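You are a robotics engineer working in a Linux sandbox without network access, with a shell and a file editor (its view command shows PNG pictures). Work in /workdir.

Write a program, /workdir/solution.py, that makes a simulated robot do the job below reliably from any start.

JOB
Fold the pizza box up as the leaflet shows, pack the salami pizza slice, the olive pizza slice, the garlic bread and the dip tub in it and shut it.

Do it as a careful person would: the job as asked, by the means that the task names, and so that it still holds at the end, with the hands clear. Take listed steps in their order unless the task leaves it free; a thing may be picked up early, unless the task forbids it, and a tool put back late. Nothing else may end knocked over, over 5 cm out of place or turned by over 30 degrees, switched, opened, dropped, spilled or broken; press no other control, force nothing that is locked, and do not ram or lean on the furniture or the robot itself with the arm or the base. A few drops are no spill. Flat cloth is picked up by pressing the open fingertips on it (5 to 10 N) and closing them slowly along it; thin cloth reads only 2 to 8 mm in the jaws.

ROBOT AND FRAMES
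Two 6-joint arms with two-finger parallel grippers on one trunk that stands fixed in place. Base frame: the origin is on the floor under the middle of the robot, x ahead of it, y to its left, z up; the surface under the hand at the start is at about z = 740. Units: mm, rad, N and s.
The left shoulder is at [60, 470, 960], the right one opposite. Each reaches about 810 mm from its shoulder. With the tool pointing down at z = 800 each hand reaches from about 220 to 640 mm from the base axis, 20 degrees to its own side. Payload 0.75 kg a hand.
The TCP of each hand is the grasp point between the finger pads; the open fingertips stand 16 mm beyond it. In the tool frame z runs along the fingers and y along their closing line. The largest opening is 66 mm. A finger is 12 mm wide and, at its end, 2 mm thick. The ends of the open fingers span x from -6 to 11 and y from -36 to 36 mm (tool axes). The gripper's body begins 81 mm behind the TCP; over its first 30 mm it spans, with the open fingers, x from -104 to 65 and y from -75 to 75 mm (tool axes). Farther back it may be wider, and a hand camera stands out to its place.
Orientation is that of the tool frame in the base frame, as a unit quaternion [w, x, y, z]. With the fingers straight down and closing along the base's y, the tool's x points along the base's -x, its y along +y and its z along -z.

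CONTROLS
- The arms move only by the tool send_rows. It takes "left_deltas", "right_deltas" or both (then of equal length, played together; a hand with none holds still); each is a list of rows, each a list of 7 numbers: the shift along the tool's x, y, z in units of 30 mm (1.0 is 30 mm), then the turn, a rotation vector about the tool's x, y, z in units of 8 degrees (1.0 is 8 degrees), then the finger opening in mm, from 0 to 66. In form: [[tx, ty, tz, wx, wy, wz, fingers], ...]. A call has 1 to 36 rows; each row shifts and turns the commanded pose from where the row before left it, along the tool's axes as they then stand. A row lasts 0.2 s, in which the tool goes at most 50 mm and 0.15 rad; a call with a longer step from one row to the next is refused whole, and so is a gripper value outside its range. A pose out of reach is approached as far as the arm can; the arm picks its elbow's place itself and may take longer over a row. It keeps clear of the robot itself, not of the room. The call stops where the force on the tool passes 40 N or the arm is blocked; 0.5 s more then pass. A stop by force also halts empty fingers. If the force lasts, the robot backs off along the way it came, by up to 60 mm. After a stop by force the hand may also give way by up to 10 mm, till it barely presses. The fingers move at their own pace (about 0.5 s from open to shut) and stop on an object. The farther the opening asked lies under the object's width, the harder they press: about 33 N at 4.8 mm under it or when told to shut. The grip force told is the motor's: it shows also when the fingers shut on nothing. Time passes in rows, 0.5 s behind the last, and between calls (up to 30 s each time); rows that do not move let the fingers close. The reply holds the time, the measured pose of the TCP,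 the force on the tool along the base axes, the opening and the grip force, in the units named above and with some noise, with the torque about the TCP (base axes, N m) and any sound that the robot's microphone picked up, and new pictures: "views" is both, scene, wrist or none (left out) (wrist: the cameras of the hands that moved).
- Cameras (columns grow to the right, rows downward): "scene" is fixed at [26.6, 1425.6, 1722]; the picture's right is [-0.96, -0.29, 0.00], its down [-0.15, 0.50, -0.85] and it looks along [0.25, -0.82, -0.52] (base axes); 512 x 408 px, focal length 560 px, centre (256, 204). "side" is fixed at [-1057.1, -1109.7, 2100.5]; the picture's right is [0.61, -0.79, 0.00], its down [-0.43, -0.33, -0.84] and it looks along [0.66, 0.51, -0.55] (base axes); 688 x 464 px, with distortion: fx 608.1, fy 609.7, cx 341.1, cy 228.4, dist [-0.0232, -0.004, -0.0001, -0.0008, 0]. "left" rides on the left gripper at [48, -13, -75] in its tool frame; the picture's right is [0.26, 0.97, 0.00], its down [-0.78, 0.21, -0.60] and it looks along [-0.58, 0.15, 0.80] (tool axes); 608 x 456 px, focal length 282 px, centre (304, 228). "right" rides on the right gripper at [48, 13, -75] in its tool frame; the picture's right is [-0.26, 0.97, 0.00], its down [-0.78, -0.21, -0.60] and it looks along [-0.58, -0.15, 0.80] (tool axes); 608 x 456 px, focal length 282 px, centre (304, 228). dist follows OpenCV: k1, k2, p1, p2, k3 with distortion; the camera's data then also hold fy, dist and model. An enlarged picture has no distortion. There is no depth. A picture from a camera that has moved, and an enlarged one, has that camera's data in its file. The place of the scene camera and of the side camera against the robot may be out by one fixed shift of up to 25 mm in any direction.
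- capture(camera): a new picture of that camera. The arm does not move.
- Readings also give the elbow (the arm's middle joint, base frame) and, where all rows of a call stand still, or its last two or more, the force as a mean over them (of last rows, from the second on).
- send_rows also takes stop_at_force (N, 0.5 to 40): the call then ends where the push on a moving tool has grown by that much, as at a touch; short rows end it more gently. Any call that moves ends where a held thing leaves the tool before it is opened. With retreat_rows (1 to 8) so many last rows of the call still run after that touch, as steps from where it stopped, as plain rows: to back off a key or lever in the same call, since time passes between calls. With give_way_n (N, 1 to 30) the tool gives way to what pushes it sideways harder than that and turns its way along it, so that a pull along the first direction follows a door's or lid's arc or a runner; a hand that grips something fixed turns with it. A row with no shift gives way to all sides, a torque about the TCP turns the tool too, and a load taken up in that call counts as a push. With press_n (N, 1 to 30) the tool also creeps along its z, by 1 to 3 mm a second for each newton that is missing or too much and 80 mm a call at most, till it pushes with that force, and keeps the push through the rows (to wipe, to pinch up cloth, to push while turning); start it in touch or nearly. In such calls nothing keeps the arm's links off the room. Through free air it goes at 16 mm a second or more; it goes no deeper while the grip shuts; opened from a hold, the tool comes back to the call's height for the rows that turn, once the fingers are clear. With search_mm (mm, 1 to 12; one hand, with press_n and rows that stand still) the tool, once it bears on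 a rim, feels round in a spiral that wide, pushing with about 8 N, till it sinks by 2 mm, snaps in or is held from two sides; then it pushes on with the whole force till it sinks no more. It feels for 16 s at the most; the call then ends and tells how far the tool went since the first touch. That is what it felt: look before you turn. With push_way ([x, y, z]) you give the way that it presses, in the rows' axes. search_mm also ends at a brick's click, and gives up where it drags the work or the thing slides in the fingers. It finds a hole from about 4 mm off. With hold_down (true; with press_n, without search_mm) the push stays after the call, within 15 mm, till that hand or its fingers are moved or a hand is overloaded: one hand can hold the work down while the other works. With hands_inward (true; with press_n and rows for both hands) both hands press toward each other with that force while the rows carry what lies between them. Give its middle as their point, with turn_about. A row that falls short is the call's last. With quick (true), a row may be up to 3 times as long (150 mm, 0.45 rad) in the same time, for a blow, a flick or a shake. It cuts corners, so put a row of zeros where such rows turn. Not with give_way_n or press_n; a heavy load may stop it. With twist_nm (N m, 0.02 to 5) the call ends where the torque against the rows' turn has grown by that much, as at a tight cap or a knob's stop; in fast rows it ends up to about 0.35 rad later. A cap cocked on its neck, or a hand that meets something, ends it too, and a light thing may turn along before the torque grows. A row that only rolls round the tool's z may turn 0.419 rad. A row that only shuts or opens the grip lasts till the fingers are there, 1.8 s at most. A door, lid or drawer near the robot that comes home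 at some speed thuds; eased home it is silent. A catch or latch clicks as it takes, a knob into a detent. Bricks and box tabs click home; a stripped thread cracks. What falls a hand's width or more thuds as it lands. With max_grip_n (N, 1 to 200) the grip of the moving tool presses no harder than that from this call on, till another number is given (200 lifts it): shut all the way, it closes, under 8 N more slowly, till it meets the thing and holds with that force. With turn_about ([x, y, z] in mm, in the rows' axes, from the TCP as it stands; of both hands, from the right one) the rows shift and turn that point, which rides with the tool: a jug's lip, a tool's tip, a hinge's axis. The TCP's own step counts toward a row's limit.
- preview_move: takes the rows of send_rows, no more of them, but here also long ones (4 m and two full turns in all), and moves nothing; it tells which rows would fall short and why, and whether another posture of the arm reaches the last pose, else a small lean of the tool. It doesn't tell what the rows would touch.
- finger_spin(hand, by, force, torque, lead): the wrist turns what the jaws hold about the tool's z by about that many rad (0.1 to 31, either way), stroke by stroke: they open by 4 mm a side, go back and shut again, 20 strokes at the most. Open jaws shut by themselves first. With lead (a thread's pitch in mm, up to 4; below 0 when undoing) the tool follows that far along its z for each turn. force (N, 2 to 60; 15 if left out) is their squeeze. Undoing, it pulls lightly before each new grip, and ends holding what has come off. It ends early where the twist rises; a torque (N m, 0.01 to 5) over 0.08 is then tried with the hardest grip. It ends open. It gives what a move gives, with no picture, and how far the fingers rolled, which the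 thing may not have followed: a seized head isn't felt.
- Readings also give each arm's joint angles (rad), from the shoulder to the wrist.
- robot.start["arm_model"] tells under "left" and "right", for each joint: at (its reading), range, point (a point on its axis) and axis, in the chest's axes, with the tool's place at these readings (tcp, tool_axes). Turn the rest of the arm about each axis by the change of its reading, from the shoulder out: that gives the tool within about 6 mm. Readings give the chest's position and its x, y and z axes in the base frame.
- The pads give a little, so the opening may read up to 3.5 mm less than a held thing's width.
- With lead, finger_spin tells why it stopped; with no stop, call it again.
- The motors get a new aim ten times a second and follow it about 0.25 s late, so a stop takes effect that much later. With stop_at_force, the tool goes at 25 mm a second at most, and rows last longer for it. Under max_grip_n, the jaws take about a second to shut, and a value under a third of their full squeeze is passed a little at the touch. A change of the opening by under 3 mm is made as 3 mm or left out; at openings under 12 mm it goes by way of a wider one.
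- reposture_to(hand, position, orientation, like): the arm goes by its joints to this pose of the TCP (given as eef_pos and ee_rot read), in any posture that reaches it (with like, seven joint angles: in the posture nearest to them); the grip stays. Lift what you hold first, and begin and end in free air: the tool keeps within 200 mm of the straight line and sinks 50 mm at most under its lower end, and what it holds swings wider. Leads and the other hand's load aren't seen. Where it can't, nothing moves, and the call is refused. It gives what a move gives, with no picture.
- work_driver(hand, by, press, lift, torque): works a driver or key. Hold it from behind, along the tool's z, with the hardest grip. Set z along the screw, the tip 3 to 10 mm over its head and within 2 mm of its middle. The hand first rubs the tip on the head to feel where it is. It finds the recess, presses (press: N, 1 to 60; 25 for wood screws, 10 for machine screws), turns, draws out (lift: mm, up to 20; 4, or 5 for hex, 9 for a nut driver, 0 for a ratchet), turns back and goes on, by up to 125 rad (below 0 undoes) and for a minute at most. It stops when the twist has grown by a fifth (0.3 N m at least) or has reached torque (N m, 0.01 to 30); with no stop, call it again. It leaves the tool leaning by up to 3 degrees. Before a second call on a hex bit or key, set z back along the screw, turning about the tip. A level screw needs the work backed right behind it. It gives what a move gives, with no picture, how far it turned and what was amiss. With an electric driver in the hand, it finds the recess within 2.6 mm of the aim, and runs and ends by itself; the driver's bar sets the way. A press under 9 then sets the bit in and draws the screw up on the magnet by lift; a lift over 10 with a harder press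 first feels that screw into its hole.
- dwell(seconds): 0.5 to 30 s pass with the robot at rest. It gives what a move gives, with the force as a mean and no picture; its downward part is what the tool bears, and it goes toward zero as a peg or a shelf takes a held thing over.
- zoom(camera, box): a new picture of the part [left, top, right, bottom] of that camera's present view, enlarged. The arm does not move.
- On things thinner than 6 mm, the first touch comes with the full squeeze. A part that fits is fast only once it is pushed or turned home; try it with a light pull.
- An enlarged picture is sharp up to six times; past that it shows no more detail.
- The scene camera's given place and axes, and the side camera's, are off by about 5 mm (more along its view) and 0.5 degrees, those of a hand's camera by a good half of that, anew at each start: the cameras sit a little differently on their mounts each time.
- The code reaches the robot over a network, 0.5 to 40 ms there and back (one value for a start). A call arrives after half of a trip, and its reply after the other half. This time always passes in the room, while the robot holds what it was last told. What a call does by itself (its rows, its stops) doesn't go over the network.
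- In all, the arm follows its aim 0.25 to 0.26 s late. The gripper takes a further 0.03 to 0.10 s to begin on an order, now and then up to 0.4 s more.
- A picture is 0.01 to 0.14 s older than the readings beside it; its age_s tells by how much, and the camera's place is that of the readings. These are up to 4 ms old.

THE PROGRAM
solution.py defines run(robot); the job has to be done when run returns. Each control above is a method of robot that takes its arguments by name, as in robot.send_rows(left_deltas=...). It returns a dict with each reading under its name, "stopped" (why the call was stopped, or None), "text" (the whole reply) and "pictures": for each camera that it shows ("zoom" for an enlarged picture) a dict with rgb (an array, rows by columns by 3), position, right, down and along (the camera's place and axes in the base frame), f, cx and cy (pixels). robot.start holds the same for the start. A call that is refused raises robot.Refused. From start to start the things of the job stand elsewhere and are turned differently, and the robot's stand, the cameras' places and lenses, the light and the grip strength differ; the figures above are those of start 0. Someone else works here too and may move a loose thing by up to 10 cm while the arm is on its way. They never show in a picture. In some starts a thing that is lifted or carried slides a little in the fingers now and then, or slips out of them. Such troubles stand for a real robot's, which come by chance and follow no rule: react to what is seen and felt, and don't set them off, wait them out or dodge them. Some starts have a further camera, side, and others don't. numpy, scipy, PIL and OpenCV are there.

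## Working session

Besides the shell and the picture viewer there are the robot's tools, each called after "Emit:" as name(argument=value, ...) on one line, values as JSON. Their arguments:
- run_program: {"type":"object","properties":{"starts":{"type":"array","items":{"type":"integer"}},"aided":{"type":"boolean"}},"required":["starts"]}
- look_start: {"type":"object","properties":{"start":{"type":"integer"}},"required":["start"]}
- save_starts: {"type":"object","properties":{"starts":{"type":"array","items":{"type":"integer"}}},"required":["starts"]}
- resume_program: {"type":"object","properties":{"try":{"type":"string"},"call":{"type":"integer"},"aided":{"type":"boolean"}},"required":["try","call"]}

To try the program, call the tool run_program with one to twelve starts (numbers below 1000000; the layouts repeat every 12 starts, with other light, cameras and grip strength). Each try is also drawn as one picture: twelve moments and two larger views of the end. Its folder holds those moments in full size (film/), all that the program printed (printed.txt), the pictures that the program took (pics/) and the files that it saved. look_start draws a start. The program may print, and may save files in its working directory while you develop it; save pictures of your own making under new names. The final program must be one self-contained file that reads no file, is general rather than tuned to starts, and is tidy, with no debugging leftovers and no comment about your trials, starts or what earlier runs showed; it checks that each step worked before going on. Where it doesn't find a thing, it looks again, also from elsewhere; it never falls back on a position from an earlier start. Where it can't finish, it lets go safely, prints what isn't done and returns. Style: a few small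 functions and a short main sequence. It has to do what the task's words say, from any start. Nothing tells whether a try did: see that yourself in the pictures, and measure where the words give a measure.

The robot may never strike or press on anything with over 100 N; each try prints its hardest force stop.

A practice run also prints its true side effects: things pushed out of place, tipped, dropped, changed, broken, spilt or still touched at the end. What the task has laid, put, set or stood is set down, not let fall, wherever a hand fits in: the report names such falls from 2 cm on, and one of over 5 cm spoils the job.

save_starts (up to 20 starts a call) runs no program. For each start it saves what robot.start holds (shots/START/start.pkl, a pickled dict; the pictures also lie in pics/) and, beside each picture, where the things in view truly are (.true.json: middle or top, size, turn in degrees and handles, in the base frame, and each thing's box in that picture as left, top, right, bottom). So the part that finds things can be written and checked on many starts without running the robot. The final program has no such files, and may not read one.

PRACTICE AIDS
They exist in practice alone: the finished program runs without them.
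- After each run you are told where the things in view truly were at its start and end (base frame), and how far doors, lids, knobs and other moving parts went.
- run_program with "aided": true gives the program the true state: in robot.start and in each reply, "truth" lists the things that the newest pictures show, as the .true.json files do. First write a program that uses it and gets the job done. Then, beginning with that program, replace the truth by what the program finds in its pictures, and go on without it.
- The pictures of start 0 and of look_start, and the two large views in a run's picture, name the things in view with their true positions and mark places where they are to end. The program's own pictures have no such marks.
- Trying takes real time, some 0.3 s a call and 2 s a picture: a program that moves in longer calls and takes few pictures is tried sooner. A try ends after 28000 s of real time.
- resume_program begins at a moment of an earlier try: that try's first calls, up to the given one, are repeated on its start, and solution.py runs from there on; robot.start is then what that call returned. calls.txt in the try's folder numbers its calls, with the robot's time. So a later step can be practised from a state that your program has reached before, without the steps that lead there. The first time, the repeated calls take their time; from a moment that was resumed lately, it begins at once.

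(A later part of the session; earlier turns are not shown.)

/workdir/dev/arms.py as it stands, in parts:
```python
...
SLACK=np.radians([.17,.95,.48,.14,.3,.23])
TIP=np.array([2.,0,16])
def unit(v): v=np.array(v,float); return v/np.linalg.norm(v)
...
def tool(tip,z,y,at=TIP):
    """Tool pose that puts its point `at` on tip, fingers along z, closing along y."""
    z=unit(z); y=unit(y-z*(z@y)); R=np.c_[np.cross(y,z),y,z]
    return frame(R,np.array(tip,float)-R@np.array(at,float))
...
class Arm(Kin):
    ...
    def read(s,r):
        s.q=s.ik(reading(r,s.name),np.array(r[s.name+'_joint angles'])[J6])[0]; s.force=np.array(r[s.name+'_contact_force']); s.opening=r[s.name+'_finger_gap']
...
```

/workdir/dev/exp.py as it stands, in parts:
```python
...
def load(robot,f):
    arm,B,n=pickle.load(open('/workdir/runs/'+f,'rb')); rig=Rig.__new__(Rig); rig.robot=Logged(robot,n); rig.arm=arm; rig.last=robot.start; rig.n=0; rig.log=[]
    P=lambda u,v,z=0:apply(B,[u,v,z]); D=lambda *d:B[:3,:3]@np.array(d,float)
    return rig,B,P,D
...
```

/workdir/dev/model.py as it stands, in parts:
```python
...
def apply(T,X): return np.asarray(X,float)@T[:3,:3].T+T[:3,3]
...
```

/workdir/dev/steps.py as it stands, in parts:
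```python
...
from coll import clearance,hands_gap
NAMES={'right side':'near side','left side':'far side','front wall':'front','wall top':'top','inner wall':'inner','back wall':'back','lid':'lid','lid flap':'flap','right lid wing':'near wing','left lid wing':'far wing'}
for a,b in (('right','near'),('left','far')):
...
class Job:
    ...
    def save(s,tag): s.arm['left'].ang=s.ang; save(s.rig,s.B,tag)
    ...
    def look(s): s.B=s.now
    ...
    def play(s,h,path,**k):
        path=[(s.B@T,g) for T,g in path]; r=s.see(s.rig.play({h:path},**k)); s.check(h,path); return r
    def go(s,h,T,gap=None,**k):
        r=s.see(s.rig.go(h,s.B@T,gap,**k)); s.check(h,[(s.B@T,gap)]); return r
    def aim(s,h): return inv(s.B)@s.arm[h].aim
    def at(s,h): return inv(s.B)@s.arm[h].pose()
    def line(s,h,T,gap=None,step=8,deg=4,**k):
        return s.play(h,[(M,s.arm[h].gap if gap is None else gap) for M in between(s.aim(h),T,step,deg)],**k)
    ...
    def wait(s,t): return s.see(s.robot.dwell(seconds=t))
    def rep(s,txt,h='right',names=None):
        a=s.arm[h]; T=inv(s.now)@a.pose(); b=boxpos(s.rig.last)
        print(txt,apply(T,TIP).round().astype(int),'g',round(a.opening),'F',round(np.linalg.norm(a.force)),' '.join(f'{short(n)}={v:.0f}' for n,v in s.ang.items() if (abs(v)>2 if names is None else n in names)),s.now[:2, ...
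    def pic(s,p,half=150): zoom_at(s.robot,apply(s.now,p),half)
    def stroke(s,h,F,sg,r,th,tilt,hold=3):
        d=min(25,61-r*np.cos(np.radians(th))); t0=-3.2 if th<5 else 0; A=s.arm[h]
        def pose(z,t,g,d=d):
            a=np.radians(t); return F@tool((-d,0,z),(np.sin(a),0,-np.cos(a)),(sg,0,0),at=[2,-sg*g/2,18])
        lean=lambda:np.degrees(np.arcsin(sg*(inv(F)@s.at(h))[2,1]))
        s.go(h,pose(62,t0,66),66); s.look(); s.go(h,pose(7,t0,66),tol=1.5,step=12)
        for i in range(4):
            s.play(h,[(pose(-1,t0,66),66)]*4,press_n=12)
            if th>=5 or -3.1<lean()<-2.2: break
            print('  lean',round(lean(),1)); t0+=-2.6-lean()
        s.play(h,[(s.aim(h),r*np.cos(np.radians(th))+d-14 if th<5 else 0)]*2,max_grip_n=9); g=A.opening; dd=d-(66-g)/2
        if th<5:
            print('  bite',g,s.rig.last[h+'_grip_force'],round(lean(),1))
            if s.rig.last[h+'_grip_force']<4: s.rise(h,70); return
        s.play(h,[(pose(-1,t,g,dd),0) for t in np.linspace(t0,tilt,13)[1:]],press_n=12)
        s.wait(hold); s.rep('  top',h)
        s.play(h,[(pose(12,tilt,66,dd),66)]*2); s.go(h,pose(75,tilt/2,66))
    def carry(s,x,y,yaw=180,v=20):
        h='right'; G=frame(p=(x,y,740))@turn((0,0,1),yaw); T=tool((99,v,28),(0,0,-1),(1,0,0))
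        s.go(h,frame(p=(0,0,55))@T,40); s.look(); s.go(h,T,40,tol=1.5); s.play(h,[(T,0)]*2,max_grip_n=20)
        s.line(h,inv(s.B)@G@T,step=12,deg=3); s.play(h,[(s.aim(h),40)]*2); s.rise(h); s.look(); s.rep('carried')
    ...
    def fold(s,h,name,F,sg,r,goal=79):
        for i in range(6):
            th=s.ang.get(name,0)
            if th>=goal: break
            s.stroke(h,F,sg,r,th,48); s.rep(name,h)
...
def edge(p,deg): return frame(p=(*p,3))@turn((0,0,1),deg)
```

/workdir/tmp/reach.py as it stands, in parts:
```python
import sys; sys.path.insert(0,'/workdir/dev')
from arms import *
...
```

Emit:
resume_program(try="025_start11", call=201, aided=true)

```text
start 11: the program ran to its end; ended at 891 s after 72 calls; force stops 2, the hardest at 40 N; side effects: none; picture: runs/027_start11/film.png
truly, at the start (base frame, mm): pizza box middle [463.0, -104.0, 741.0], turned 176.0 degrees; salami pizza slice middle [687.0, 292.0, 762.0], turned -165.0 degrees; pizza box inside top [463.0, -106.0, 743.0], turned 176.0 degrees; olive pizza slice middle [599.0, 254.0, 762.0], turned 10.0 degrees; garlic bread middle [508.0, 243.0, 761.0], turned 108.0 degrees; dip tub middle [431.0, 227.0, 763.0], turned 102.0 degrees; pizza board middle [569.0, 257.0, 746.0], turned 102.0 degrees; pizza box right side middle [342.0, -97.0, 741.0], turned to 0.0 degrees (shut 90.0, open 0.0); pizza box right front ear middle [350.0, 30.0, 741.0], turned to -0.0 degrees (shut 90.0, open 0.0); pizza box right back ear middle [335.0, -222.0, 741.0], turned to 0.0 degrees (shut 90.0, open 0.0); pizza box front wall middle [470.0, 21.0, 741.0], turned to -0.0 degrees (shut 90.0, open 0.0); pizza box wall top middle [472.0, 49.0, 741.0], turned to 0.0 degrees (shut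 90.0, open 0.0); pizza box inner wall middle [474.0, 75.0, 741.0], turned to 0.0 degrees (shut 90.0, open 0.0); pizza box back wall middle [455.0, -230.0, 741.0], turned to -0.0 degrees (shut 90.0, open 0.0); pizza box right lid wing middle [336.0, -346.0, 741.0], turned to 0.0 degrees (shut 90.0, open 0.0); pizza box left side middle [583.0, -112.0, 741.0], turned to 0.0 degrees (shut 90.0, open 0.0)
truly, at the end (base frame, mm): pizza box middle [337.0, -234.0, 741.0], turned -175.0 degrees; salami pizza slice middle [687.0, 292.0, 762.0], turned -165.0 degrees; pizza box inside top [337.0, -236.0, 743.0], turned -175.0 degrees; olive pizza slice middle [599.0, 254.0, 762.0], turned 10.0 degrees; garlic bread middle [508.0, 243.0, 761.0], turned 108.0 degrees; dip tub middle [431.0, 227.0, 763.0], turned 102.0 degrees; pizza box left side middle [458.0, -224.0, 742.0], turned to 0.1 degrees (shut 90.0, open 0.0); pizza box left front ear middle [446.0, -97.0, 742.0], turned to 0.5 degrees (shut 90.0, open 0.0); pizza box left back ear middle [468.0, -348.0, 742.0], turned to 0.9 degrees (shut 90.0, open 0.0); pizza box front wall middle [327.0, -109.0, 742.0], turned to 0.1 degrees (shut 90.0, open 0.0); pizza box back wall middle [348.0, -359.0, 742.0], turned to 0.0 degrees (shut 90.0, open 0.0); pizza box wall top middle [324.0, -81.0, 742.0], turned to -0.1 degrees (shut 90.0, open 0.0); pizza box inner wall middle [322.0, -55.0, 742.0], turned to -0.1 degrees (shut 90.0, open 0.0); pizza box right side middle [238.0, -243.0, 765.0], turned to 82.1 degrees (shut 90.0, open 0.0); pizza box right front ear middle [227.0, -116.0, 765.0], turned to -0.8 degrees (shut 90.0, open 0.0); pizza box right back ear middle [248.0, -367.0, 765.0], turned to -0.9 degrees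 (shut 90.0, open 0.0)
truly, parts that move: pizza box right side turns from 90 (shut) to 0 (open) degrees: 0 at the start, 0 to 83 on the way, 82.1 at the end; pizza box right front ear turns from 90 (shut) to 0 (open) degrees: -0 at the start, -0.9 to -0 on the way, -0.8 at the end; pizza box right back ear turns from 90 (shut) to 0 (open) degrees: 0 at the start, -1 to 0 on the way, -0.9 at the end; pizza box front wall turns from 90 (shut) to 0 (open) degrees: -0 at the start, -0 to 0.4 on the way, 0.1 at the end; pizza box wall top turns from 90 (shut) to 0 (open) degrees: 0 at the start, -0.1 to 0 on the way, -0.1 at the end; pizza box inner wall turns from 90 (shut) to 0 (open) degrees: 0 at the start, -0.1 to 0 on the way, -0.1 at the end; pizza box back wall turns from 90 (shut) to 0 (open) degrees: -0 at the start, -0 to 0.1 on the way, 0 at the end; pizza box right lid wing turns from 90 (shut) to 0 (open) degrees: 0 at the start, 0 to 0.2 on the way, 0.2 at the end
S9 P12 pre0 b6 n4 d12 t0-3.2 [-8.1 -0.5 46.9 -3. ] 9.0 -> [-7.7 -0.6 39.6  6.7] th 0.1 rest 0.1 [ 370.6 -237.4]
S9 P12 pre0 b10 n4 d12 t0-3.2 [-6.1 -0.6 46.5 -3.3] 7.8 -> [-5.4 -0.3 46.2  7.4] th 13.1 rest 0.1 [ 367.4 -237.2]
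S9 P12 pre6 b4 n4 d12 t0-3.2 [-9.  -0.6 46.5 -3.4] 8.5 -> [-8.7 -0.6 38.   6.7] th 0.1 rest 0.2 [ 367.8 -235.8]
   >> ['stopped in row 3 (right hand): the force on the tool passed its limit at 40 N (the readings are from after the stop); the commanded pose is now the measured one']
S9 P12 pre10 b4 n4 d12 t0-3.2 [ 1.1  1.1 46.4 -2.3] 0.0 -> [ 3.  -0.7 48.5  6.8] th 0.1 rest 0.2 [ 355. -235.]
S9 P12 pre6 b4 n4 d12 t0-5 [ 0.6 -0.9 49.3 -3.6] 5.3 -> [ 1.3 -0.6 46.7  7.4] th 1.1 rest 1.1 [ 350.4 -235.2]
S9 P12 pre6 b4 n4 d12 t0-2 [-12.2  -0.4  47.   -2.3] 8.2 -> [-11.9  -0.5  45.7   8.3] th 14.2 rest -0.2 [ 351.  -233.6]
   >> ['stopped in row 4 (right hand): the force on the tool passed its limit at 40 N (the readings are from after the stop); the commanded pose is now the measured one']
S14 P12 pre6 b4 n4 d12 t0-3.2 [-8.5 -0.7 46.8 -2.9] 12.0 -> [-2.6 -0.6 43.9  7.7] th 0.2 rest 0.2 [ 348.8 -233. ]
S20 P12 pre6 b4 n4 d12 t0-3.2 [-6.3 -0.7 46.6 -3.3] 13.9 -> [-4.1 -0.8 46.2  6.9] th 13.1 rest 0.0 [ 344. -233.]
S9 P8 pre6 b4 n4 d12 t0-3.2 [-8.4 -0.4 46.4 -3.2] 8.2 -> [-6.6 -0.5 46.2  7.1] th 12.9 rest 0.2 [ 338.4 -233.4]
S9 P12 pre6 b4 n4 d8 t0-3.2 [-4.8 -0.9 46.8 -3.7] 8.2 -> [-4.3 -0.8 46.2  7.4] th 13.4 rest 0.0 [ 338.2 -233.4]
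S9 P12 pre6 b4 n10 d12 t0-3.2 [-9.3 -0.6 46.9 -3.4] 8.0 -> [-8.8 -0.6 46.2  7.8] th 13.8 rest 0.1 [ 337.2 -234. ]
```

```bash
cd /workdir; cat > solution.py <<'E'
import sys,time; sys.path.insert(0,'/workdir/dev')
from steps import *
def trial(s,F,sg,r,name,S=9,P=8,bias=4,n=6,d=12,t1=7,t0=-3.2,pre=4,end=2):
    h='right'; A=s.arm[h]
    def pose(z,t,g,d=d):
        a=np.radians(t); return F@tool((-d,0,z),(np.sin(a),0,-np.cos(a)),(sg,0,0),at=[2,-sg*g/2,18])
    def tips():
        g=A.opening; T=inv(s.now@F)@A.pose(); return np.r_[apply(T,[2,-sg*g/2,18])[[0,2]],apply(T,[2,sg*g/2,18])[[0,2]]]
    s.look(); s.go(h,pose(7,t0,66),66,tol=1.5,step=12)
    s.play(h,[(pose(-1,t0,66),66)]*4,press_n=P); a=tips(); G=r+end-4; F0=A.force
    s.play(h,[(s.aim(h),G)]*3,max_grip_n=S); g=A.opening; dd=d-(66-g)/2; b=tips(); f=s.rig.last[h+'_grip_force']
    s.play(h,[(pose(-1,t0,g,dd+pre),G)]*(2 if pre else 0)+[(pose(-1,t,g,dd+pre+bias*k),G) for t,k in zip(np.linspace(t0,t1,n+1)[1:],np.linspace(0,1,n+1)[1:])],press_n=P); c=tips(); th=s.ang[name]; g2=A.opening; f2=s.rig.last[h+'_grip_force']; F1=A.force
    s.go(h,pose(45,0,66),66)
    print(f'S{S} P{P} pre{pre} b{bias}',a[[0,3]],b[[0,2,3]],f,'->',c[[0,2,3]],f2,'th',th,F0.round(),F1.round(),s.now[0,3].round())
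def run(robot):
    s=J=Job(robot,'025_start11/a.pkl'); J.look(); F=edge((-96.5,0),180)
    s.go('right',F@tool((20,0,60),(0,0,-1),(-1,0,0)),66)
    for k in [dict(S=S,P=P,pre=pre,bias=4+pre) for P in (5,9) for S in (12,20,40) for pre in (0,4)]:
        trial(s,F,-1,48.3,'far side',**k)
        if s.ang['far side']>2: break
        if s.now[0,3]<355: s.carry(370,-240); s.go('right',F@tool((20,0,60),(0,0,-1),(-1,0,0)),66)
E
```

```text
(no output)
```

Emit:
resume_program(try="025_start11", call=201, aided=true)

```text
start 11: the program ran to its end; ended at 925 s after 94 calls; force stops 1, the hardest at 40 N; side effects: none; picture: runs/028_start11/film.png
truly, at the start (base frame, mm): pizza box middle [463.0, -104.0, 741.0], turned 176.0 degrees; salami pizza slice middle [687.0, 292.0, 762.0], turned -165.0 degrees; pizza box inside top [463.0, -106.0, 743.0], turned 176.0 degrees; olive pizza slice middle [599.0, 254.0, 762.0], turned 10.0 degrees; garlic bread middle [508.0, 243.0, 761.0], turned 108.0 degrees; dip tub middle [431.0, 227.0, 763.0], turned 102.0 degrees; pizza board middle [569.0, 257.0, 746.0], turned 102.0 degrees; pizza box right side middle [342.0, -97.0, 741.0], turned to 0.0 degrees (shut 90.0, open 0.0); pizza box right front ear middle [350.0, 30.0, 741.0], turned to -0.0 degrees (shut 90.0, open 0.0); pizza box right back ear middle [335.0, -222.0, 741.0], turned to 0.0 degrees (shut 90.0, open 0.0); pizza box front wall middle [470.0, 21.0, 741.0], turned to -0.0 degrees (shut 90.0, open 0.0); pizza box wall top middle [472.0, 49.0, 741.0], turned to 0.0 degrees (shut 90.0, open 0.0); pizza box inner wall middle [474.0, 75.0, 741.0], turned to 0.0 degrees (shut 90.0, open 0.0); pizza box back wall middle [455.0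, -230.0, 741.0], turned to -0.0 degrees (shut 90.0, open 0.0); pizza box right lid wing middle [336.0, -346.0, 741.0], turned to 0.0 degrees (shut 90.0, open 0.0); pizza box left side middle [583.0, -112.0, 741.0], turned to 0.0 degrees (shut 90.0, open 0.0)
truly, at the end (base frame, mm): pizza box middle [362.0, -235.0, 742.0], turned -179.0 degrees; salami pizza slice middle [687.0, 292.0, 762.0], turned -165.0 degrees; pizza box inside top [362.0, -236.0, 743.0], turned -179.0 degrees; olive pizza slice middle [599.0, 254.0, 762.0], turned 10.0 degrees; garlic bread middle [508.0, 243.0, 761.0], turned 108.0 degrees; dip tub middle [431.0, 227.0, 763.0], turned 102.0 degrees; pizza box left side middle [483.0, -233.0, 742.0], turned to -0.7 degrees (shut 90.0, open 0.0); pizza box left back ear middle [485.0, -358.0, 742.0], turned to 0.6 degrees (shut 90.0, open 0.0); pizza box left front ear middle [481.0, -105.0, 742.0], turned to 0.4 degrees (shut 90.0, open 0.0); pizza box back wall middle [365.0, -361.0, 742.0], turned to 0.0 degrees (shut 90.0, open 0.0); pizza box front wall middle [360.0, -109.0, 742.0], turned to 0.3 degrees (shut 90.0, open 0.0); pizza box wall top middle [360.0, -82.0, 742.0], turned to -0.1 degrees (shut 90.0, open 0.0); pizza box right side middle [263.0, -237.0, 765.0], turned to 82.5 degrees (shut 90.0, open 0.0); pizza box inner wall middle [359.0, -55.0, 742.0], turned to -0.1 degrees (shut 90.0, open 0.0); pizza box right back ear middle [265.0, -362.0, 765.0], turned to -0.9 degrees (shut 90.0, open 0.0); pizza box right front ear middle [260.0, -109.0, 765.0], turned to -0.8 degrees (shut 90.0, open 0.0)
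truly, parts that move: pizza box right side turns from 90 (shut) to 0 (open) degrees: 0 at the start, 0 to 89.9 on the way, 82.5 at the end; pizza box right front ear turns from 90 (shut) to 0 (open) degrees: -0 at the start, -0.9 to -0 on the way, -0.8 at the end; pizza box right back ear turns from 90 (shut) to 0 (open) degrees: 0 at the start, -1 to 0 on the way, -0.9 at the end; pizza box front wall turns from 90 (shut) to 0 (open) degrees: -0 at the start, -0 to 0.4 on the way, 0.3 at the end; pizza box wall top turns from 90 (shut) to 0 (open) degrees: 0 at the start, -0.1 to 0 on the way, -0.1 at the end; pizza box inner wall turns from 90 (shut) to 0 (open) degrees: 0 at the start, -0.1 to 0 on the way, -0.1 at the end; pizza box back wall turns from 90 (shut) to 0 (open) degrees: -0 at the start, -0 to 0.4 on the way, 0 at the end; pizza box right lid wing turns from 90 (shut) to 0 (open) degrees: 0 at the start, 0 to 0.2 on the way, 0.1 at the end
S12 P5 pre0 b4 [-9.7 -3.4] [-8.4 46.5 -3.3] 12.6 -> [-2.5 44.7  6.3] 1.8 th 0.3 [ 7.  5. 16.] [ 5.  2. 15.] 365.0
S12 P5 pre4 b8 [-9.2 -3.3] [-8.9 46.4 -3. ] 12.1 -> [-4.5 46.2  7.9] 7.1 th 14.0 [-0. -0. 17.] [15.  5. 12.] 362.0
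S20 P5 pre0 b4 [-9.6 -3.3] [-2.2 46.6 -2.9] 5.9 -> [-1.6 44.7  6.1] 1.8 th 0.3 [-16.  -8.  14.] [ 4.  1. 17.] 358.0
S20 P5 pre4 b8 [-10.   -3.5] [-3.7 46.7 -3.1] 7.8 -> [-1.5 46.3  7.2] 4.8 th 11.4 [-20. -13.  15.] [14.  3. 12.] 352.0
carried [98 20 87] g 40 F 9 ns=83 [ 369 -242] 179 
S40 P5 pre0 b4 [-10.6  -3.5] [-5.1 46.4 -3.3] 9.9 -> [-2.6 44.5  6. ] 2.0 th 0.1 [-0. -1. 16.] [ 6.  1. 16.] 366.0
S40 P5 pre4 b8 [-11.   -3.4] [-5.1 46.4 -3.1] 11.5 -> [-1.9 46.3  7.2] 5.6 th 12.9 [-5. -2. 16.] [13.  3. 13.] 360.0
S12 P9 pre0 b4 [-9.4 -3.6] [-8.6 46.8 -3.1] 11.7 -> [-5.4 46.5  7.1] 10.9 th 13.0 [-21. -12.  21.] [ 6.  1. 18.] 359.0
S12 P9 pre4 b8 [-10.8  -3.6] [-7.2 46.5 -3.6] 12.1 -> [-6.5 46.1  8.2] 10.3 th 13.8 [-7. -3. 23.] [16.  3. 14.] 356.0
S20 P9 pre0 b4 [-9.3 -3.4] [-7.3 46.4 -3.2] 15.6 -> [-4.7 46.3  6.4] 9.7 th 12.1 [ 1.  3. 22.] [13.  7. 16.] 353.0
carried [98 25 89] g 40 F 10 ns=83 [ 371 -236] 180 
   >> ['stopped in row 1 (right hand): the force on the tool passed its limit at 40 N (the readings are from after the stop); the commanded pose is now the measured one']
S20 P9 pre4 b8 [-8.7 -3.5] [-2.8 46.2 -2.5] 5.4 -> [ 0.5 45.3  6.9] 0.1 th 1.3 [-8. -5. 20.] [11.  2. 15.] 363.0
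S40 P9 pre0 b4 [-8.3 -3.5] [-4.2 46.3 -2.7] 8.2 -> [-3.4 43.3  6.6] 1.1 th 0.1 [-24. -13.  18.] [ 5.  2. 20.] 362.0
S40 P9 pre4 b8 [-9.6 -3.6] [-5.6 46.1 -2.9] 12.5 -> [-4.7 45.9  8.2] 11.1 th 13.5 [-3. -2. 22.] [17.  5. 15.] 362.0
```

```bash
cd /workdir
python3 - <<'E'
s=open('dev/steps.py').read()
a=s.index("    def stroke("); b=s.index("    def carry(")
s=s[:a]+'''    def stroke(s,h,F,sg,r,th,tilt,hold=3):
        flat=th<5; d=min(25,60-r*np.cos(np.radians(th))); t0=-3 if flat else 0; A=s.arm[h]
        def pose(z,t,g,d=d):
            a=np.radians(t); return F@tool((-d,0,z),(np.sin(a),0,-np.cos(a)),(sg,0,0),at=[2,-sg*g/2,18])
        lean=lambda:np.degrees(np.arcsin(sg*(inv(F)@s.at(h))[2,1]))
        s.go(h,pose(62,t0,66),66); s.look(); s.go(h,pose(7,t0,66),tol=1.5,step=12)
        s.play(h,[(pose(-1,t0,66),66)]*4,press_n=8)
        G=r-2 if flat else 0
        s.play(h,[(pose(-1,t0,66,d+k),G) for k in (2,4,4)],max_grip_n=12 if flat else 9); g=A.opening; dd=d-(66-g)/2
        if flat:
            r_=s.play(h,[(pose(-1,t0,g,dd+k),G) for k in (6,6)]+[(pose(-1,t,g,dd+k),G) for t,k in zip(np.linspace(t0,9,7)[1:],np.linspace(6,14,7)[1:])],press_n=8)
            print('  bite',g,A.opening,r_[h+'_grip_force'],round(lean(),1))
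            if r_['stopped'] or r_[h+'_grip_force']<3.5: s.go(h,pose(75,0,66),66); return
            dd+=12; t0=9
        else: dd+=4
        s.play(h,[(pose(-1,t,g,dd),0) for t in np.linspace(t0,tilt,13)[1:]],press_n=8)
        s.wait(hold); s.rep('  top',h)
        s.play(h,[(pose(12,tilt,66,dd),66)]*2); s.go(h,pose(75,tilt/2,66))
'''+s[b:]
open('dev/steps.py','w').write(s)
E
cat > solution.py <<'E'
import sys,time; sys.path.insert(0,'/workdir/dev')
from steps import *
def run(robot):
    s=J=Job(robot,'025_start11/a.pkl'); J.look(); F=edge((-96.5,0),180)
    s.fold('right','far side',F,-1,48.3); s.save('a')
E
```

```text
(no output)
```

Emit:
resume_program(try="025_start11", call=201, aided=true)

```text
start 11: the program ran to its end; ended at 819 s after 42 calls; force stops 0; side effects: none; picture: runs/029_start11/film.png
truly, at the start (base frame, mm): pizza box middle [463.0, -104.0, 741.0], turned 176.0 degrees; salami pizza slice middle [687.0, 292.0, 762.0], turned -165.0 degrees; pizza box inside top [463.0, -106.0, 743.0], turned 176.0 degrees; olive pizza slice middle [599.0, 254.0, 762.0], turned 10.0 degrees; garlic bread middle [508.0, 243.0, 761.0], turned 108.0 degrees; dip tub middle [431.0, 227.0, 763.0], turned 102.0 degrees; pizza board middle [569.0, 257.0, 746.0], turned 102.0 degrees; pizza box right side middle [342.0, -97.0, 741.0], turned to 0.0 degrees (shut 90.0, open 0.0); pizza box right front ear middle [350.0, 30.0, 741.0], turned to -0.0 degrees (shut 90.0, open 0.0); pizza box right back ear middle [335.0, -222.0, 741.0], turned to 0.0 degrees (shut 90.0, open 0.0); pizza box front wall middle [470.0, 21.0, 741.0], turned to -0.0 degrees (shut 90.0, open 0.0); pizza box wall top middle [472.0, 49.0, 741.0],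 turned to 0.0 degrees (shut 90.0, open 0.0); pizza box inner wall middle [474.0, 75.0, 741.0], turned to 0.0 degrees (shut 90.0, open 0.0); pizza box back wall middle [455.0, -230.0, 741.0], turned to -0.0 degrees (shut 90.0, open 0.0); pizza box right lid wing middle [336.0, -346.0, 741.0], turned to 0.0 degrees (shut 90.0, open 0.0); pizza box left side middle [583.0, -112.0, 741.0], turned to 0.0 degrees (shut 90.0, open 0.0)
truly, at the end (base frame, mm): pizza box middle [340.0, -237.0, 742.0], turned -176.0 degrees; salami pizza slice middle [687.0, 292.0, 762.0], turned -165.0 degrees; pizza box inside top [340.0, -239.0, 743.0], turned -176.0 degrees; olive pizza slice middle [599.0, 254.0, 762.0], turned 10.0 degrees; garlic bread middle [508.0, 243.0, 761.0], turned 108.0 degrees; dip tub middle [431.0, 227.0, 763.0], turned 102.0 degrees; pizza box left side middle [461.0, -230.0, 742.0], turned to 1.2 degrees (shut 90.0, open 0.0); pizza box left back ear middle [468.0, -355.0, 742.0], turned to 0.4 degrees (shut 90.0, open 0.0); pizza box left front ear middle [452.0, -102.0, 742.0], turned to 0.4 degrees (shut 90.0, open 0.0); pizza box back wall middle [348.0, -363.0, 742.0], turned to -0.0 degrees (shut 90.0, open 0.0); pizza box front wall middle [332.0, -112.0, 742.0], turned to 0.2 degrees (shut 90.0, open 0.0); pizza box wall top middle [330.0, -84.0, 742.0], turned to -0.1 degrees (shut 90.0, open 0.0); pizza box right side middle [241.0, -244.0, 765.0], turned to 82.3 degrees (shut 90.0, open 0.0); pizza box inner wall middle [329.0, -58.0, 742.0], turned to -0.1 degrees (shut 90.0, open 0.0); pizza box left lid wing middle [467.0, -479.0, 742.0], turned to 0.3 degrees (shut 90.0, open 0.0); pizza box right back ear middle [248.0, -369.0, 765.0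], turned to -0.9 degrees (shut 90.0, open 0.0)
truly, parts that move: pizza box right side turns from 90 (shut) to 0 (open) degrees: 0 at the start, 0 to 83 on the way, 82.3 at the end; pizza box right front ear turns from 90 (shut) to 0 (open) degrees: -0 at the start, -0.9 to -0 on the way, -0.9 at the end; pizza box right back ear turns from 90 (shut) to 0 (open) degrees: 0 at the start, -1 to 0 on the way, -0.9 at the end; pizza box front wall turns from 90 (shut) to 0 (open) degrees: -0 at the start, -0 to 0.4 on the way, 0.2 at the end; pizza box wall top turns from 90 (shut) to 0 (open) degrees: 0 at the start, -0.1 to 0 on the way, -0.1 at the end; pizza box inner wall turns from 90 (shut) to 0 (open) degrees: 0 at the start, -0.1 to 0 on the way, -0.1 at the end; pizza box back wall turns from 90 (shut) to 0 (open) degrees: -0 at the start, -0 to 0.1 on the way, -0 at the end; pizza box right lid wing turns from 90 (shut) to 0 (open) degrees: 0 at the start, 0 to 0.2 on the way, 0.2 at the end
  bite 49.9 45.9 0.2 11.1
far side [-123    2   60] g 66 F 8 ns=83 [ 364 -238] 181 
  bite 49.3 45.5 0.0 12.2
far side [-123    0   59] g 66 F 7 ns=83 [ 360 -238] 181 
  bite 47.9 44.8 0.2 11.3
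far side [-123    3   57] g 66 F 8 ns=83 [ 352 -238] 182 
  bite 50.6 49.1 4.9 11.9
  top [-96   0   7] g 0 F 14 ns=82 [ 362 -235] 182 
far side [-116    3   65] g 66 F 9 ns=82 [ 354 -237] 182 
  bite 48.2 45.4 0.1 12.0
far side [-124    3   57] g 66 F 9 ns=82 [ 348 -237] 183 
  bite 47.9 44.8 0.0 11.9
far side [-123    2   57] g 66 F 8 ns=82 [ 340 -237] 184 
== saved a at call 243
```

```bash
cd /workdir; python3 - <<'E'
s=open('dev/steps.py').read()
s=s.replace("s.play(h,[(pose(-1,t0,66,d+k),G) for k in (2,4,4)],max_grip_n=12 if flat else 9)","s.play(h,[(s.aim(h),G)]*3,max_grip_n=12 if flat else 9)")
s=s.replace("for k in (6,6)]","for k in (4,4)]").replace("np.linspace(6,14,7)","np.linspace(4,13,7)")
open('dev/steps.py','w').write(s)
E
```

```text
(no output)
```

Emit:
resume_program(try="025_start11", call=201, aided=true)

```text
start 11: the program ran to its end; ended at 860 s after 49 calls; force stops 0; side effects: none; picture: runs/030_start11/film.png
truly, at the start (base frame, mm): pizza box middle [463.0, -104.0, 741.0], turned 176.0 degrees; salami pizza slice middle [687.0, 292.0, 762.0], turned -165.0 degrees; pizza box inside top [463.0, -106.0, 743.0], turned 176.0 degrees; olive pizza slice middle [599.0, 254.0, 762.0], turned 10.0 degrees; garlic bread middle [508.0, 243.0, 761.0], turned 108.0 degrees; dip tub middle [431.0, 227.0, 763.0], turned 102.0 degrees; pizza board middle [569.0, 257.0, 746.0], turned 102.0 degrees; pizza box right side middle [342.0, -97.0, 741.0], turned to 0.0 degrees (shut 90.0, open 0.0); pizza box right front ear middle [350.0, 30.0, 741.0], turned to -0.0 degrees (shut 90.0, open 0.0); pizza box right back ear middle [335.0, -222.0, 741.0], turned to 0.0 degrees (shut 90.0, open 0.0); pizza box front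 wall middle [470.0, 21.0, 741.0], turned to -0.0 degrees (shut 90.0, open 0.0); pizza box wall top middle [472.0, 49.0, 741.0], turned to 0.0 degrees (shut 90.0, open 0.0); pizza box inner wall middle [474.0, 75.0, 741.0], turned to 0.0 degrees (shut 90.0, open 0.0); pizza box back wall middle [455.0, -230.0, 741.0], turned to -0.0 degrees (shut 90.0, open 0.0); pizza box right lid wing middle [336.0, -346.0, 741.0], turned to 0.0 degrees (shut 90.0, open 0.0); pizza box left side middle [583.0, -112.0, 741.0], turned to 0.0 degrees (shut 90.0, open 0.0)
truly, at the end (base frame, mm): pizza box middle [357.0, -239.0, 741.0], turned -176.0 degrees; salami pizza slice middle [687.0, 292.0, 762.0], turned -165.0 degrees; pizza box inside top [358.0, -240.0, 743.0], turned -176.0 degrees; olive pizza slice middle [599.0, 254.0, 762.0], turned 10.0 degrees; garlic bread middle [508.0, 243.0, 761.0], turned 108.0 degrees; dip tub middle [431.0, 227.0, 763.0], turned 102.0 degrees; pizza box left side middle [477.0, -231.0, 746.0], turned to 9.9 degrees (shut 90.0, open 0.0); pizza box left front ear middle [469.0, -103.0, 746.0], turned to 0.2 degrees (shut 90.0, open 0.0); pizza box left back ear middle [486.0, -355.0, 746.0], turned to 0.3 degrees (shut 90.0, open 0.0); pizza box front wall middle [349.0, -113.0, 742.0], turned to 0.2 degrees (shut 90.0, open 0.0); pizza box back wall middle [366.0, -364.0, 741.0], turned to 0.0 degrees (shut 90.0, open 0.0); pizza box wall top middle [347.0, -86.0, 742.0], turned to -0.1 degrees (shut 90.0, open 0.0); pizza box right side middle [258.0, -246.0, 765.0], turned to 82.0 degrees (shut 90.0, open 0.0); pizza box inner wall middle [345.0, -59.0, 742.0], turned to -0.1 degrees (shut 90.0, open 0.0); pizza box right front ear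 middle [249.0, -118.0, 765.0], turned to -0.9 degrees (shut 90.0, open 0.0); pizza box right back ear middle [266.0, -370.0, 765.0], turned to -0.9 degrees (shut 90.0, open 0.0)
truly, parts that move: pizza box right side turns from 90 (shut) to 0 (open) degrees: 0 at the start, 0 to 83 on the way, 82 at the end; pizza box right front ear turns from 90 (shut) to 0 (open) degrees: -0 at the start, -0.9 to -0 on the way, -0.9 at the end; pizza box right back ear turns from 90 (shut) to 0 (open) degrees: 0 at the start, -1 to 0 on the way, -0.9 at the end; pizza box front wall turns from 90 (shut) to 0 (open) degrees: -0 at the start, -0 to 0.4 on the way, 0.2 at the end; pizza box wall top turns from 90 (shut) to 0 (open) degrees: 0 at the start, -0.1 to 0 on the way, -0.1 at the end; pizza box inner wall turns from 90 (shut) to 0 (open) degrees: 0 at the start, -0.1 to 0 on the way, -0.1 at the end; pizza box back wall turns from 90 (shut) to 0 (open) degrees: -0 at the start, -0 to 0.2 on the way, 0 at the end; pizza box right lid wing turns from 90 (shut) to 0 (open) degrees: 0 at the start, 0 to 0.2 on the way, 0.2 at the end
  bite 55.6 47.0 0.1 11.3
far side [-123    3   60] g 66 F 8 ns=83 [ 365 -237] 181 
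  bite 51.5 45.9 0.1 11.7
far side [-124    2   58] g 66 F 6 ns=83 [ 360 -237] 182 
  bite 51.7 46.4 0.1 12.0
far side [-120    4   57] g 66 F 8 ns=82 [ 358 -236] 183 
  bite 56.5 50.9 9.4 11.5
  top [-99   1   6] g 0 F 6 ns=82 fs=9 [ 357 -237] 183 
far side [-135    3   70] g 66 F 9 ns=82 fs=9 [ 338 -241] 185 
  top [-92  -3   8] g 1 F 7 ns=82 fs=10 [ 357 -236] 183 
far side [-109    2   69] g 66 F 8 ns=82 fs=10 [ 347 -239] 184 
  top [-93  -4  10] g 6 F 11 ns=82 fs=10 [ 366 -235] 183 
far side [-109    1   68] g 66 F 9 ns=82 fs=10 [ 357 -239] 184 
== saved a at call 250
```

```bash
cd /workdir; cat > solution.py <<'E'
import sys,time; sys.path.insert(0,'/workdir/dev')
from steps import *
def run(robot):
    s=J=Job(robot,'030_start11/a.pkl'); J.look(); F=edge((-96.5,0),180); h='right'; A=s.arm[h]; sg=-1; d=12
    def pose(z,t,g,d=d):
        a=np.radians(t); return F@tool((-d,0,z),(np.sin(a),0,-np.cos(a)),(sg,0,0),at=[2,-sg*g/2,18])
    def rep(x):
        g=A.opening; T=inv(s.now@F)@A.pose()
        print(x,'in',apply(T,[2,-sg*g/2,18])[[0,2]],'out',apply(T,[2,sg*g/2,18])[[0,2]],g,s.rig.last['right_grip_force'],A.force.round(),J.ang['far side'],s.now[0,3].round())
    down=lambda k:list(map(float,s.aim(h)[:3,:3].T@F[:3,:3]@unit([-k,0,-1])))
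    for P,S,way in ((8,9,None),(14,9,0)):
        s.go(h,pose(62,0,66),66); s.look(); s.go(h,pose(7,0,66),tol=1.5,step=12)
        s.play(h,[(pose(-1,0,66),66)]*4,press_n=P); rep('press')
        s.play(h,[(s.aim(h),40)]*3,max_grip_n=S); rep('shut'); g=A.opening; dd=d-(66-g)/2+2
        for a in range(0,40,8):
            s.play(h,[(pose(-1,t,g,dd),30) for t in np.linspace(a,a+8,4)[1:]],press_n=P,**({} if way is None else dict(push_way=down(way)))); rep(a+8)
            if A.opening<35: break
        s.go(h,pose(70,20,66),66); print(J.ang['far side'])
E
```

```text
(no output)
```

Emit:
resume_program(try="030_start11", call=250, aided=true)

```text
start 11: the program ran to its end; ended at 893 s after 16 calls; force stops 0; side effects: none; picture: runs/031_start11/film.png
truly, at the start (base frame, mm): pizza box middle [463.0, -104.0, 741.0], turned 176.0 degrees; salami pizza slice middle [687.0, 292.0, 762.0], turned -165.0 degrees; pizza box inside top [463.0, -106.0, 743.0], turned 176.0 degrees; olive pizza slice middle [599.0, 254.0, 762.0], turned 10.0 degrees; garlic bread middle [508.0, 243.0, 761.0], turned 108.0 degrees; dip tub middle [431.0, 227.0, 763.0], turned 102.0 degrees; pizza board middle [569.0, 257.0, 746.0], turned 102.0 degrees; pizza box right side middle [342.0, -97.0, 741.0], turned to 0.0 degrees (shut 90.0, open 0.0); pizza box right front ear middle [350.0, 30.0, 741.0], turned to -0.0 degrees (shut 90.0, open 0.0); pizza box right back ear middle [335.0, -222.0, 741.0], turned to 0.0 degrees (shut 90.0, open 0.0); pizza box front wall middle [470.0, 21.0, 741.0], turned to -0.0 degrees (shut 90.0, open 0.0); pizza box wall top middle [472.0, 49.0, 741.0], turned to 0.0 degrees (shut 90.0, open 0.0); pizza box inner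 wall middle [474.0, 75.0, 741.0], turned to 0.0 degrees (shut 90.0, open 0.0); pizza box back wall middle [455.0, -230.0, 741.0], turned to -0.0 degrees (shut 90.0, open 0.0); pizza box right lid wing middle [336.0, -346.0, 741.0], turned to 0.0 degrees (shut 90.0, open 0.0); pizza box left side middle [583.0, -112.0, 741.0], turned to 0.0 degrees (shut 90.0, open 0.0)
truly, at the end (base frame, mm): pizza box middle [354.0, -239.0, 741.0], turned -173.0 degrees; salami pizza slice middle [687.0, 292.0, 762.0], turned -165.0 degrees; pizza box inside top [354.0, -241.0, 743.0], turned -173.0 degrees; olive pizza slice middle [599.0, 254.0, 762.0], turned 10.0 degrees; garlic bread middle [508.0, 243.0, 761.0], turned 108.0 degrees; dip tub middle [431.0, 227.0, 763.0], turned 102.0 degrees; pizza box left side middle [474.0, -224.0, 745.0], turned to 9.4 degrees (shut 90.0, open 0.0); pizza box left back ear middle [489.0, -348.0, 746.0], turned to 0.3 degrees (shut 90.0, open 0.0); pizza box left front ear middle [458.0, -98.0, 746.0], turned to 0.2 degrees (shut 90.0, open 0.0); pizza box back wall middle [370.0, -364.0, 741.0], turned to 0.0 degrees (shut 90.0, open 0.0); pizza box front wall middle [339.0, -114.0, 742.0], turned to 0.2 degrees (shut 90.0, open 0.0); pizza box wall top middle [335.0, -87.0, 742.0], turned to -0.1 degrees (shut 90.0, open 0.0); pizza box right side middle [255.0, -251.0, 765.0], turned to 81.9 degrees (shut 90.0, open 0.0); pizza box inner wall middle [332.0, -60.0, 742.0], turned to -0.1 degrees (shut 90.0, open 0.0); pizza box right back ear middle [270.0, -375.0, 765.0], turned to -0.9 degrees (shut 90.0, open 0.0); pizza box right front ear middle [239.0, -125.0, 765.0], turned to -0.8 degrees (shut 90.0, open 0.0)
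truly, parts that move: pizza box right side turns from 90 (shut) to 0 (open) degrees: 0 at the start, 0 to 83 on the way, 81.9 at the end; pizza box right front ear turns from 90 (shut) to 0 (open) degrees: -0 at the start, -0.9 to -0 on the way, -0.8 at the end; pizza box right back ear turns from 90 (shut) to 0 (open) degrees: 0 at the start, -1 to 0 on the way, -0.9 at the end; pizza box front wall turns from 90 (shut) to 0 (open) degrees: -0 at the start, -0 to 0.5 on the way, 0.2 at the end; pizza box wall top turns from 90 (shut) to 0 (open) degrees: 0 at the start, -0.1 to 0 on the way, -0.1 at the end; pizza box inner wall turns from 90 (shut) to 0 (open) degrees: 0 at the start, -0.1 to 0 on the way, -0.1 at the end; pizza box back wall turns from 90 (shut) to 0 (open) degrees: -0 at the start, -0 to 0.2 on the way, 0 at the end; pizza box right lid wing turns from 90 (shut) to 0 (open) degrees: 0 at the start, 0 to 0.2 on the way, 0.2 at the end
press in [-11.1  -0.5] out [55.  -0.3] 66.1 0.8 [-0. -1. 20.] 9.9 358.0
shut in [-10.8  -0.4] out [46.4 -0.2] 57.2 8.7 [-2. -2. 20.] 10.1 361.0
8 in [2.1 0.3] out [46.   7.4] 44.5 6.8 [11.  5.  2.] 14.8 356.0
16 in [3.3 0.3] out [45.4 13.4] 44.1 7.5 [ 4.  3. 12.] 22.6 359.0
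24 in [5.5 0.6] out [33.3 14.2] 31.0 0.0 [ 4.  3. 10.] 7.6 366.0
7.6
press in [-12.2  -0.5] out [53.9 -0.3] 66.1 0.9 [-7. -4. 26.] 7.6 351.0
shut in [-12.3  -0.7] out [46.7 -0.5] 59.0 7.5 [-10.  -4.  24.] 7.7 355.0
8 in [-11.6  -0.5] out [46.   8.6] 58.3 7.5 [6. 4. 9.] 18.6 355.0
16 in [-9.6 -0.4] out [43.8 17.2] 56.2 7.7 [-0. -0. 19.] 26.5 360.0
24 in [-6.8  1. ] out [20.4 14.5] 30.4 0.1 [2. 2. 7.] 9.4 368.0
9.4
```

```bash
cd /workdir; cat > solution.py <<'E'
import sys,time; sys.path.insert(0,'/workdir/dev')
from steps import *
def run(robot):
    s=J=Job(robot,'030_start11/a.pkl'); J.look(); h='right'; A=s.arm[h]
    # force a stop so that the command is known exactly
    s.go(h,tool((0,0,40),(0,0,-1),(1,0,0)),0)
    s.line(h,tool((0,0,-30),(0,0,-1),(1,0,0)),stop_at_force=3)
    s.rig.log=[]; go=lambda T:s.line(h,T,step=10,deg=4)
    for z,y in (((0,0,-1),(1,0,0)),((.5,0,-1),(1,0,0)),((0,.5,-1),(1,1,0))):
        go(tool((0,0,30),z,y))
        for p in ((0,0,0),(0,0,-4),(0,0,-8),(4,0,-8),(-4,0,-8),(0,4,-8),(0,-4,-8),(0,0,-2),(0,0,20)):
            go(tool(p,z,y))
    pickle.dump(s.rig.log,open('log.pkl','wb'))
E
```

```text
(no output)
```

Emit:
resume_program(try="030_start11", call=250, aided=true)

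```text
start 11: the program ran to its end; ended at 892 s after 32 calls; force stops 0; side effects: none; picture: runs/032_start11/film.png
truly, at the start (base frame, mm): pizza box middle [463.0, -104.0, 741.0], turned 176.0 degrees; salami pizza slice middle [687.0, 292.0, 762.0], turned -165.0 degrees; pizza box inside top [463.0, -106.0, 743.0], turned 176.0 degrees; olive pizza slice middle [599.0, 254.0, 762.0], turned 10.0 degrees; garlic bread middle [508.0, 243.0, 761.0], turned 108.0 degrees; dip tub middle [431.0, 227.0, 763.0], turned 102.0 degrees; pizza board middle [569.0, 257.0, 746.0], turned 102.0 degrees; pizza box right side middle [342.0, -97.0, 741.0], turned to 0.0 degrees (shut 90.0, open 0.0); pizza box right front ear middle [350.0, 30.0, 741.0], turned to -0.0 degrees (shut 90.0, open 0.0); pizza box right back ear middle [335.0, -222.0, 741.0], turned to 0.0 degrees (shut 90.0, open 0.0); pizza box front wall middle [470.0, 21.0, 741.0], turned to -0.0 degrees (shut 90.0, open 0.0); pizza box wall top middle [472.0, 49.0, 741.0], turned to 0.0 degrees (shut 90.0, open 0.0); pizza box inner wall middle [474.0, 75.0, 741.0], turned to 0.0 degrees (shut 90.0, open 0.0); pizza box back wall middle [455.0, -230.0, 741.0], turned to -0.0 degrees (shut 90.0, open 0.0); pizza box right lid wing middle [336.0, -346.0, 741.0], turned to 0.0 degrees (shut 90.0, open 0.0); pizza box left side middle [583.0, -112.0, 741.0], turned to 0.0 degrees (shut 90.0, open 0.0)
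truly, at the end (base frame, mm): pizza box middle [361.0, -238.0, 741.0], turned -176.0 degrees; salami pizza slice middle [687.0, 292.0, 762.0], turned -165.0 degrees; pizza box inside top [361.0, -239.0, 743.0], turned -176.0 degrees; olive pizza slice middle [599.0, 254.0, 762.0], turned 10.0 degrees; garlic bread middle [508.0, 243.0, 761.0], turned 108.0 degrees; dip tub middle [431.0, 227.0, 763.0], turned 102.0 degrees; pizza box right side middle [261.0, -245.0, 765.0], turned to 82.0 degrees (shut 90.0, open 0.0); pizza box front wall middle [352.0, -112.0, 742.0], turned to 0.1 degrees (shut 90.0, open 0.0); pizza box left side middle [481.0, -229.0, 746.0], turned to 9.9 degrees (shut 90.0, open 0.0); pizza box back wall middle [370.0, -363.0, 741.0], turned to 0.0 degrees (shut 90.0, open 0.0); pizza box wall top middle [350.0, -85.0, 742.0], turned to -0.1 degrees (shut 90.0, open 0.0); pizza box right front ear middle [252.0, -118.0, 765.0], turned to -0.8 degrees (shut 90.0, open 0.0); pizza box right back ear middle [270.0, -370.0, 765.0], turned to -0.9 degrees (shut 90.0, open 0.0); pizza box left front ear middle [471.0, -102.0, 746.0], turned to 0.2 degrees (shut 90.0, open 0.0); pizza box inner wall middle [348.0, -58.0, 742.0], turned to -0.1 degrees (shut 90.0, open 0.0); pizza box left back ear middle [490.0, -354.0, 746.0], turned to 0.3 degrees (shut 90.0, open 0.0)
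truly, parts that move: pizza box right side turns from 90 (shut) to 0 (open) degrees: 0 at the start, 0 to 82 on the way, 82 at the end; pizza box right front ear turns from 90 (shut) to 0 (open) degrees: -0 at the start, -0.9 to -0 on the way, -0.8 at the end; pizza box right back ear turns from 90 (shut) to 0 (open) degrees: 0 at the start, -0.9 to 0 on the way, -0.9 at the end; pizza box front wall turns from 90 (shut) to 0 (open) degrees: -0 at the start, -0 to 0.2 on the way, 0.1 at the end; pizza box wall top turns from 90 (shut) to 0 (open) degrees: 0 at the start, -0.1 to 0 on the way, -0.1 at the end; pizza box inner wall turns from 90 (shut) to 0 (open) degrees: 0 at the start, -0.1 to 0 on the way, -0.1 at the end; pizza box back wall turns from 90 (shut) to 0 (open) degrees: -0 at the start, -0 to 0.1 on the way, 0 at the end; pizza box right lid wing turns from 90 (shut) to 0 (open) degrees: 0 at the start, 0 to 0 on the way, 0 at the end
   >> ["stopped in row 2 (right hand): the force on the tool changed by as much as was asked; the commanded pose now lies on the row's line, as far along as the tool got"]
```

```bash
cd /workdir; cat > tmp/k.py <<'E'
import pickle,numpy as np,glob
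np.set_printoptions(precision=2,suppress=True,linewidth=170)
L=pickle.load(open(sorted(glob.glob('runs/032*/log.pkl'))[-1],'rb'))
X=[];Y=[]
for e in L:
    qc,q,w,J,bad=e['right']
    if bad: continue
    J=J.copy(); J[:3]/=1000
    X.append(q-qc); Y.append(J.T@w)
X=np.array(X);Y=np.array(Y)
for j in range(6):
    A=np.c_[X[:,j],np.ones(len(X))]; c,*_=np.linalg.lstsq(A,Y[:,j],rcond=None); print(j,c,np.std(A@c-Y[:,j]),np.degrees([X[:,j].min(),X[:,j].max()]))
for e in L[:10]: print(e['right'][2],np.degrees(e['right'][1]-e['right'][0]))
E
python3 tmp/k.py
```

```text
0 [138.33  -0.04] 0.5955083522435721 [-0.57  0.6 ]
1 [69.95 -1.29] 1.7991253126201054 [-2.94  1.08]
2 [408.68   1.16] 1.535222355565322 [-1.24  0.81]
3 [42.64 -0.09] 0.33584744876194433 [-0.83  0.6 ]
4 [193.08  -1.62] 2.673614115986403 [0.07 1.81]
5 [2.64 0.02] 0.033885116829653276 [-0.7   0.72]
[-2.    0.2  -2.1  -0.18  0.19 -0.01] [ 0.23 -0.36 -0.    0.21  0.71 -0.09]
[ 1.5   1.9   5.5  -0.21  0.17  0.05] [ 0.09 -1.69 -0.34  0.45  0.45 -0.69]
[-2.5  -1.9  16.7  -0.4   0.3  -0.02] [ 0.08 -2.25 -0.27  0.45  1.01 -0.7 ]
[-9.4  -6.9  24.2  -0.5   0.38  0.03] [ 0.11 -2.89 -0.07  0.28  1.43 -0.53]
[ 6.5   2.8   6.7  -0.44  0.26  0.  ] [-0.34 -0.91 -0.52 -0.22  1.02 -0.16]
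[-15.3   -8.7   21.5   -0.06  -0.11  -0.02] [ 0.53 -2.94  0.81  0.01  0.19  0.72]
[ 7.6  10.5   2.1  -0.22  0.18  0.  ] [ 0.6  -0.69 -1.01  0.34  0.74  0.04]
[-11.1  -14.3   19.7    0.06  -0.15  -0.02] [-0.57 -2.76  0.39 -0.21  0.53 -0.41]
[10.4  10.   -4.1  -0.07  0.03 -0.01] [ 0.14 -0.08 -0.41  0.27  0.07 -0.22]
[ 1.4   2.7  -8.8   0.13 -0.28  0.04] [ 0.13  0.7  -0.12  0.32  0.35 -0.38]
```

```bash
cd /workdir; cat > tmp/k.py <<'E'
import pickle,numpy as np,glob
np.set_printoptions(precision=2,suppress=True,linewidth=170)
L=pickle.load(open(sorted(glob.glob('runs/032*/log.pkl'))[-1],'rb'))
X=[];Y=[]
for e in L:
    qc,q,w,J,bad=e['right']
    J=J.copy(); J[:3]/=1000
    X.append(q-qc); Y.append(J.T@w)
X=np.array(X);Y=np.array(Y); blk=np.arange(len(X))//10
for j in range(6):
  for b in range(3):
    m=blk==b
    A=np.c_[X[m,j],np.ones(m.sum())]; c,*_=np.linalg.lstsq(A,Y[m,j],rcond=None); print(j,b,c,round(np.std(A@c-Y[m,j]),2),np.degrees([X[m,j].min(),X[m,j].max()]),Y[m,j].min().round(2),Y[m,j].max().round(2))
E
python3 tmp/k.py
```

```text
0 0 [138.54  -0.04] 0.17 [-0.57  0.6 ] -1.68 1.35
0 1 [135.74  -0.29] 0.65 [-0.52  0.56] -2.51 0.75
0 2 [150.55   0.2 ] 0.69 [-0.45  0.52] -1.67 1.64
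1 0 [109.28  -0.03] 1.28 [-2.94  0.7 ] -6.25 2.51
1 1 [34.6  -1.96] 2.09 [-2.67  1.08] -5.56 0.63
1 2 [65.75 -1.79] 1.48 [-2.82  1.02] -5.2 0.67
2 0 [352.54   0.16] 1.38 [-1.01  0.81] -5.59 3.79
2 1 [472.99   1.94] 1.34 [-1.18  0.47] -5.9 4.86
2 2 [395.8    1.36] 1.27 [-1.24  0.52] -5.98 4.59
3 0 [35.57 -0.12] 0.2 [-0.22  0.45] -0.49 0.33
3 1 [75.43 -0.24] 0.22 [-0.32  0.6 ] -0.68 0.77
3 2 [46.73  0.04] 0.45 [-0.83  0.36] -0.94 0.84
4 0 [77.62 -0.49] 2.02 [0.07 1.43] -2.79 3.27
4 1 [203.8  -1.3] 2.78 [0.09 1.64] -3.42 5.61
4 2 [267.75  -3.11] 2.89 [0.11 1.81] -3.29 5.36
5 0 [ 1.69 -0.  ] 0.02 [-0.7   0.72] -0.05 0.02
5 1 [3.27 0.03] 0.03 [-0.5  0.3] -0.01 0.11
5 2 [0.33 0.02] 0.03 [-0.4   0.44] -0.03 0.08
```

```bash
cd /workdir; cat > solution.py <<'E'
import sys,time; sys.path.insert(0,'/workdir/dev')
from steps import *
import arms
def run(robot):
    s=J=Job(robot,'030_start11/a.pkl'); J.look(); h='right'; A=s.arm[h]
    s.go(h,tool((0,0,70),(0,0,-1),(1,0,0)),0)
    C=A.fk(A.q); x,y,z,w=Rot.from_matrix(C[:3,:3]).as_quat(); q=list(map(float,s.rig.last['right_joint angles']))
    r=s.robot.reposture_to(hand=h,position=list(map(float,C[:3,3])),orientation=[w,x,y,z],like=q); print(r['text'][:300])
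    A.qc=A.q.copy(); A.qa=A.q.copy(); A.aim=A.pose(); arms.SLACK[:]=1e-9
    s.rig.log=[]; go=lambda p:s.line(h,tool(p,(0,0,-1),(1,0,0)),step=10,deg=4)
    for p in [(0,0,z) for z in (40,10,0,-4,-8,-12,-16,-20)]+[(u,0,-20) for u in (4,8,12,16,20,10,0,-10)]+[(0,v,-20) for v in (0,5,10,0,-10)]+[(0,0,z) for z in (-10,0,10,20,30)]:
        r=go(p); print(p,apply(s.at(h),TIP),A.force,np.degrees(A.q-A.qc).round(2).tolist(),s.now[:2,3].round())
        if r['stopped']: break
    pickle.dump(s.rig.log,open('log.pkl','wb'))
E
```

```text
(no output)
```

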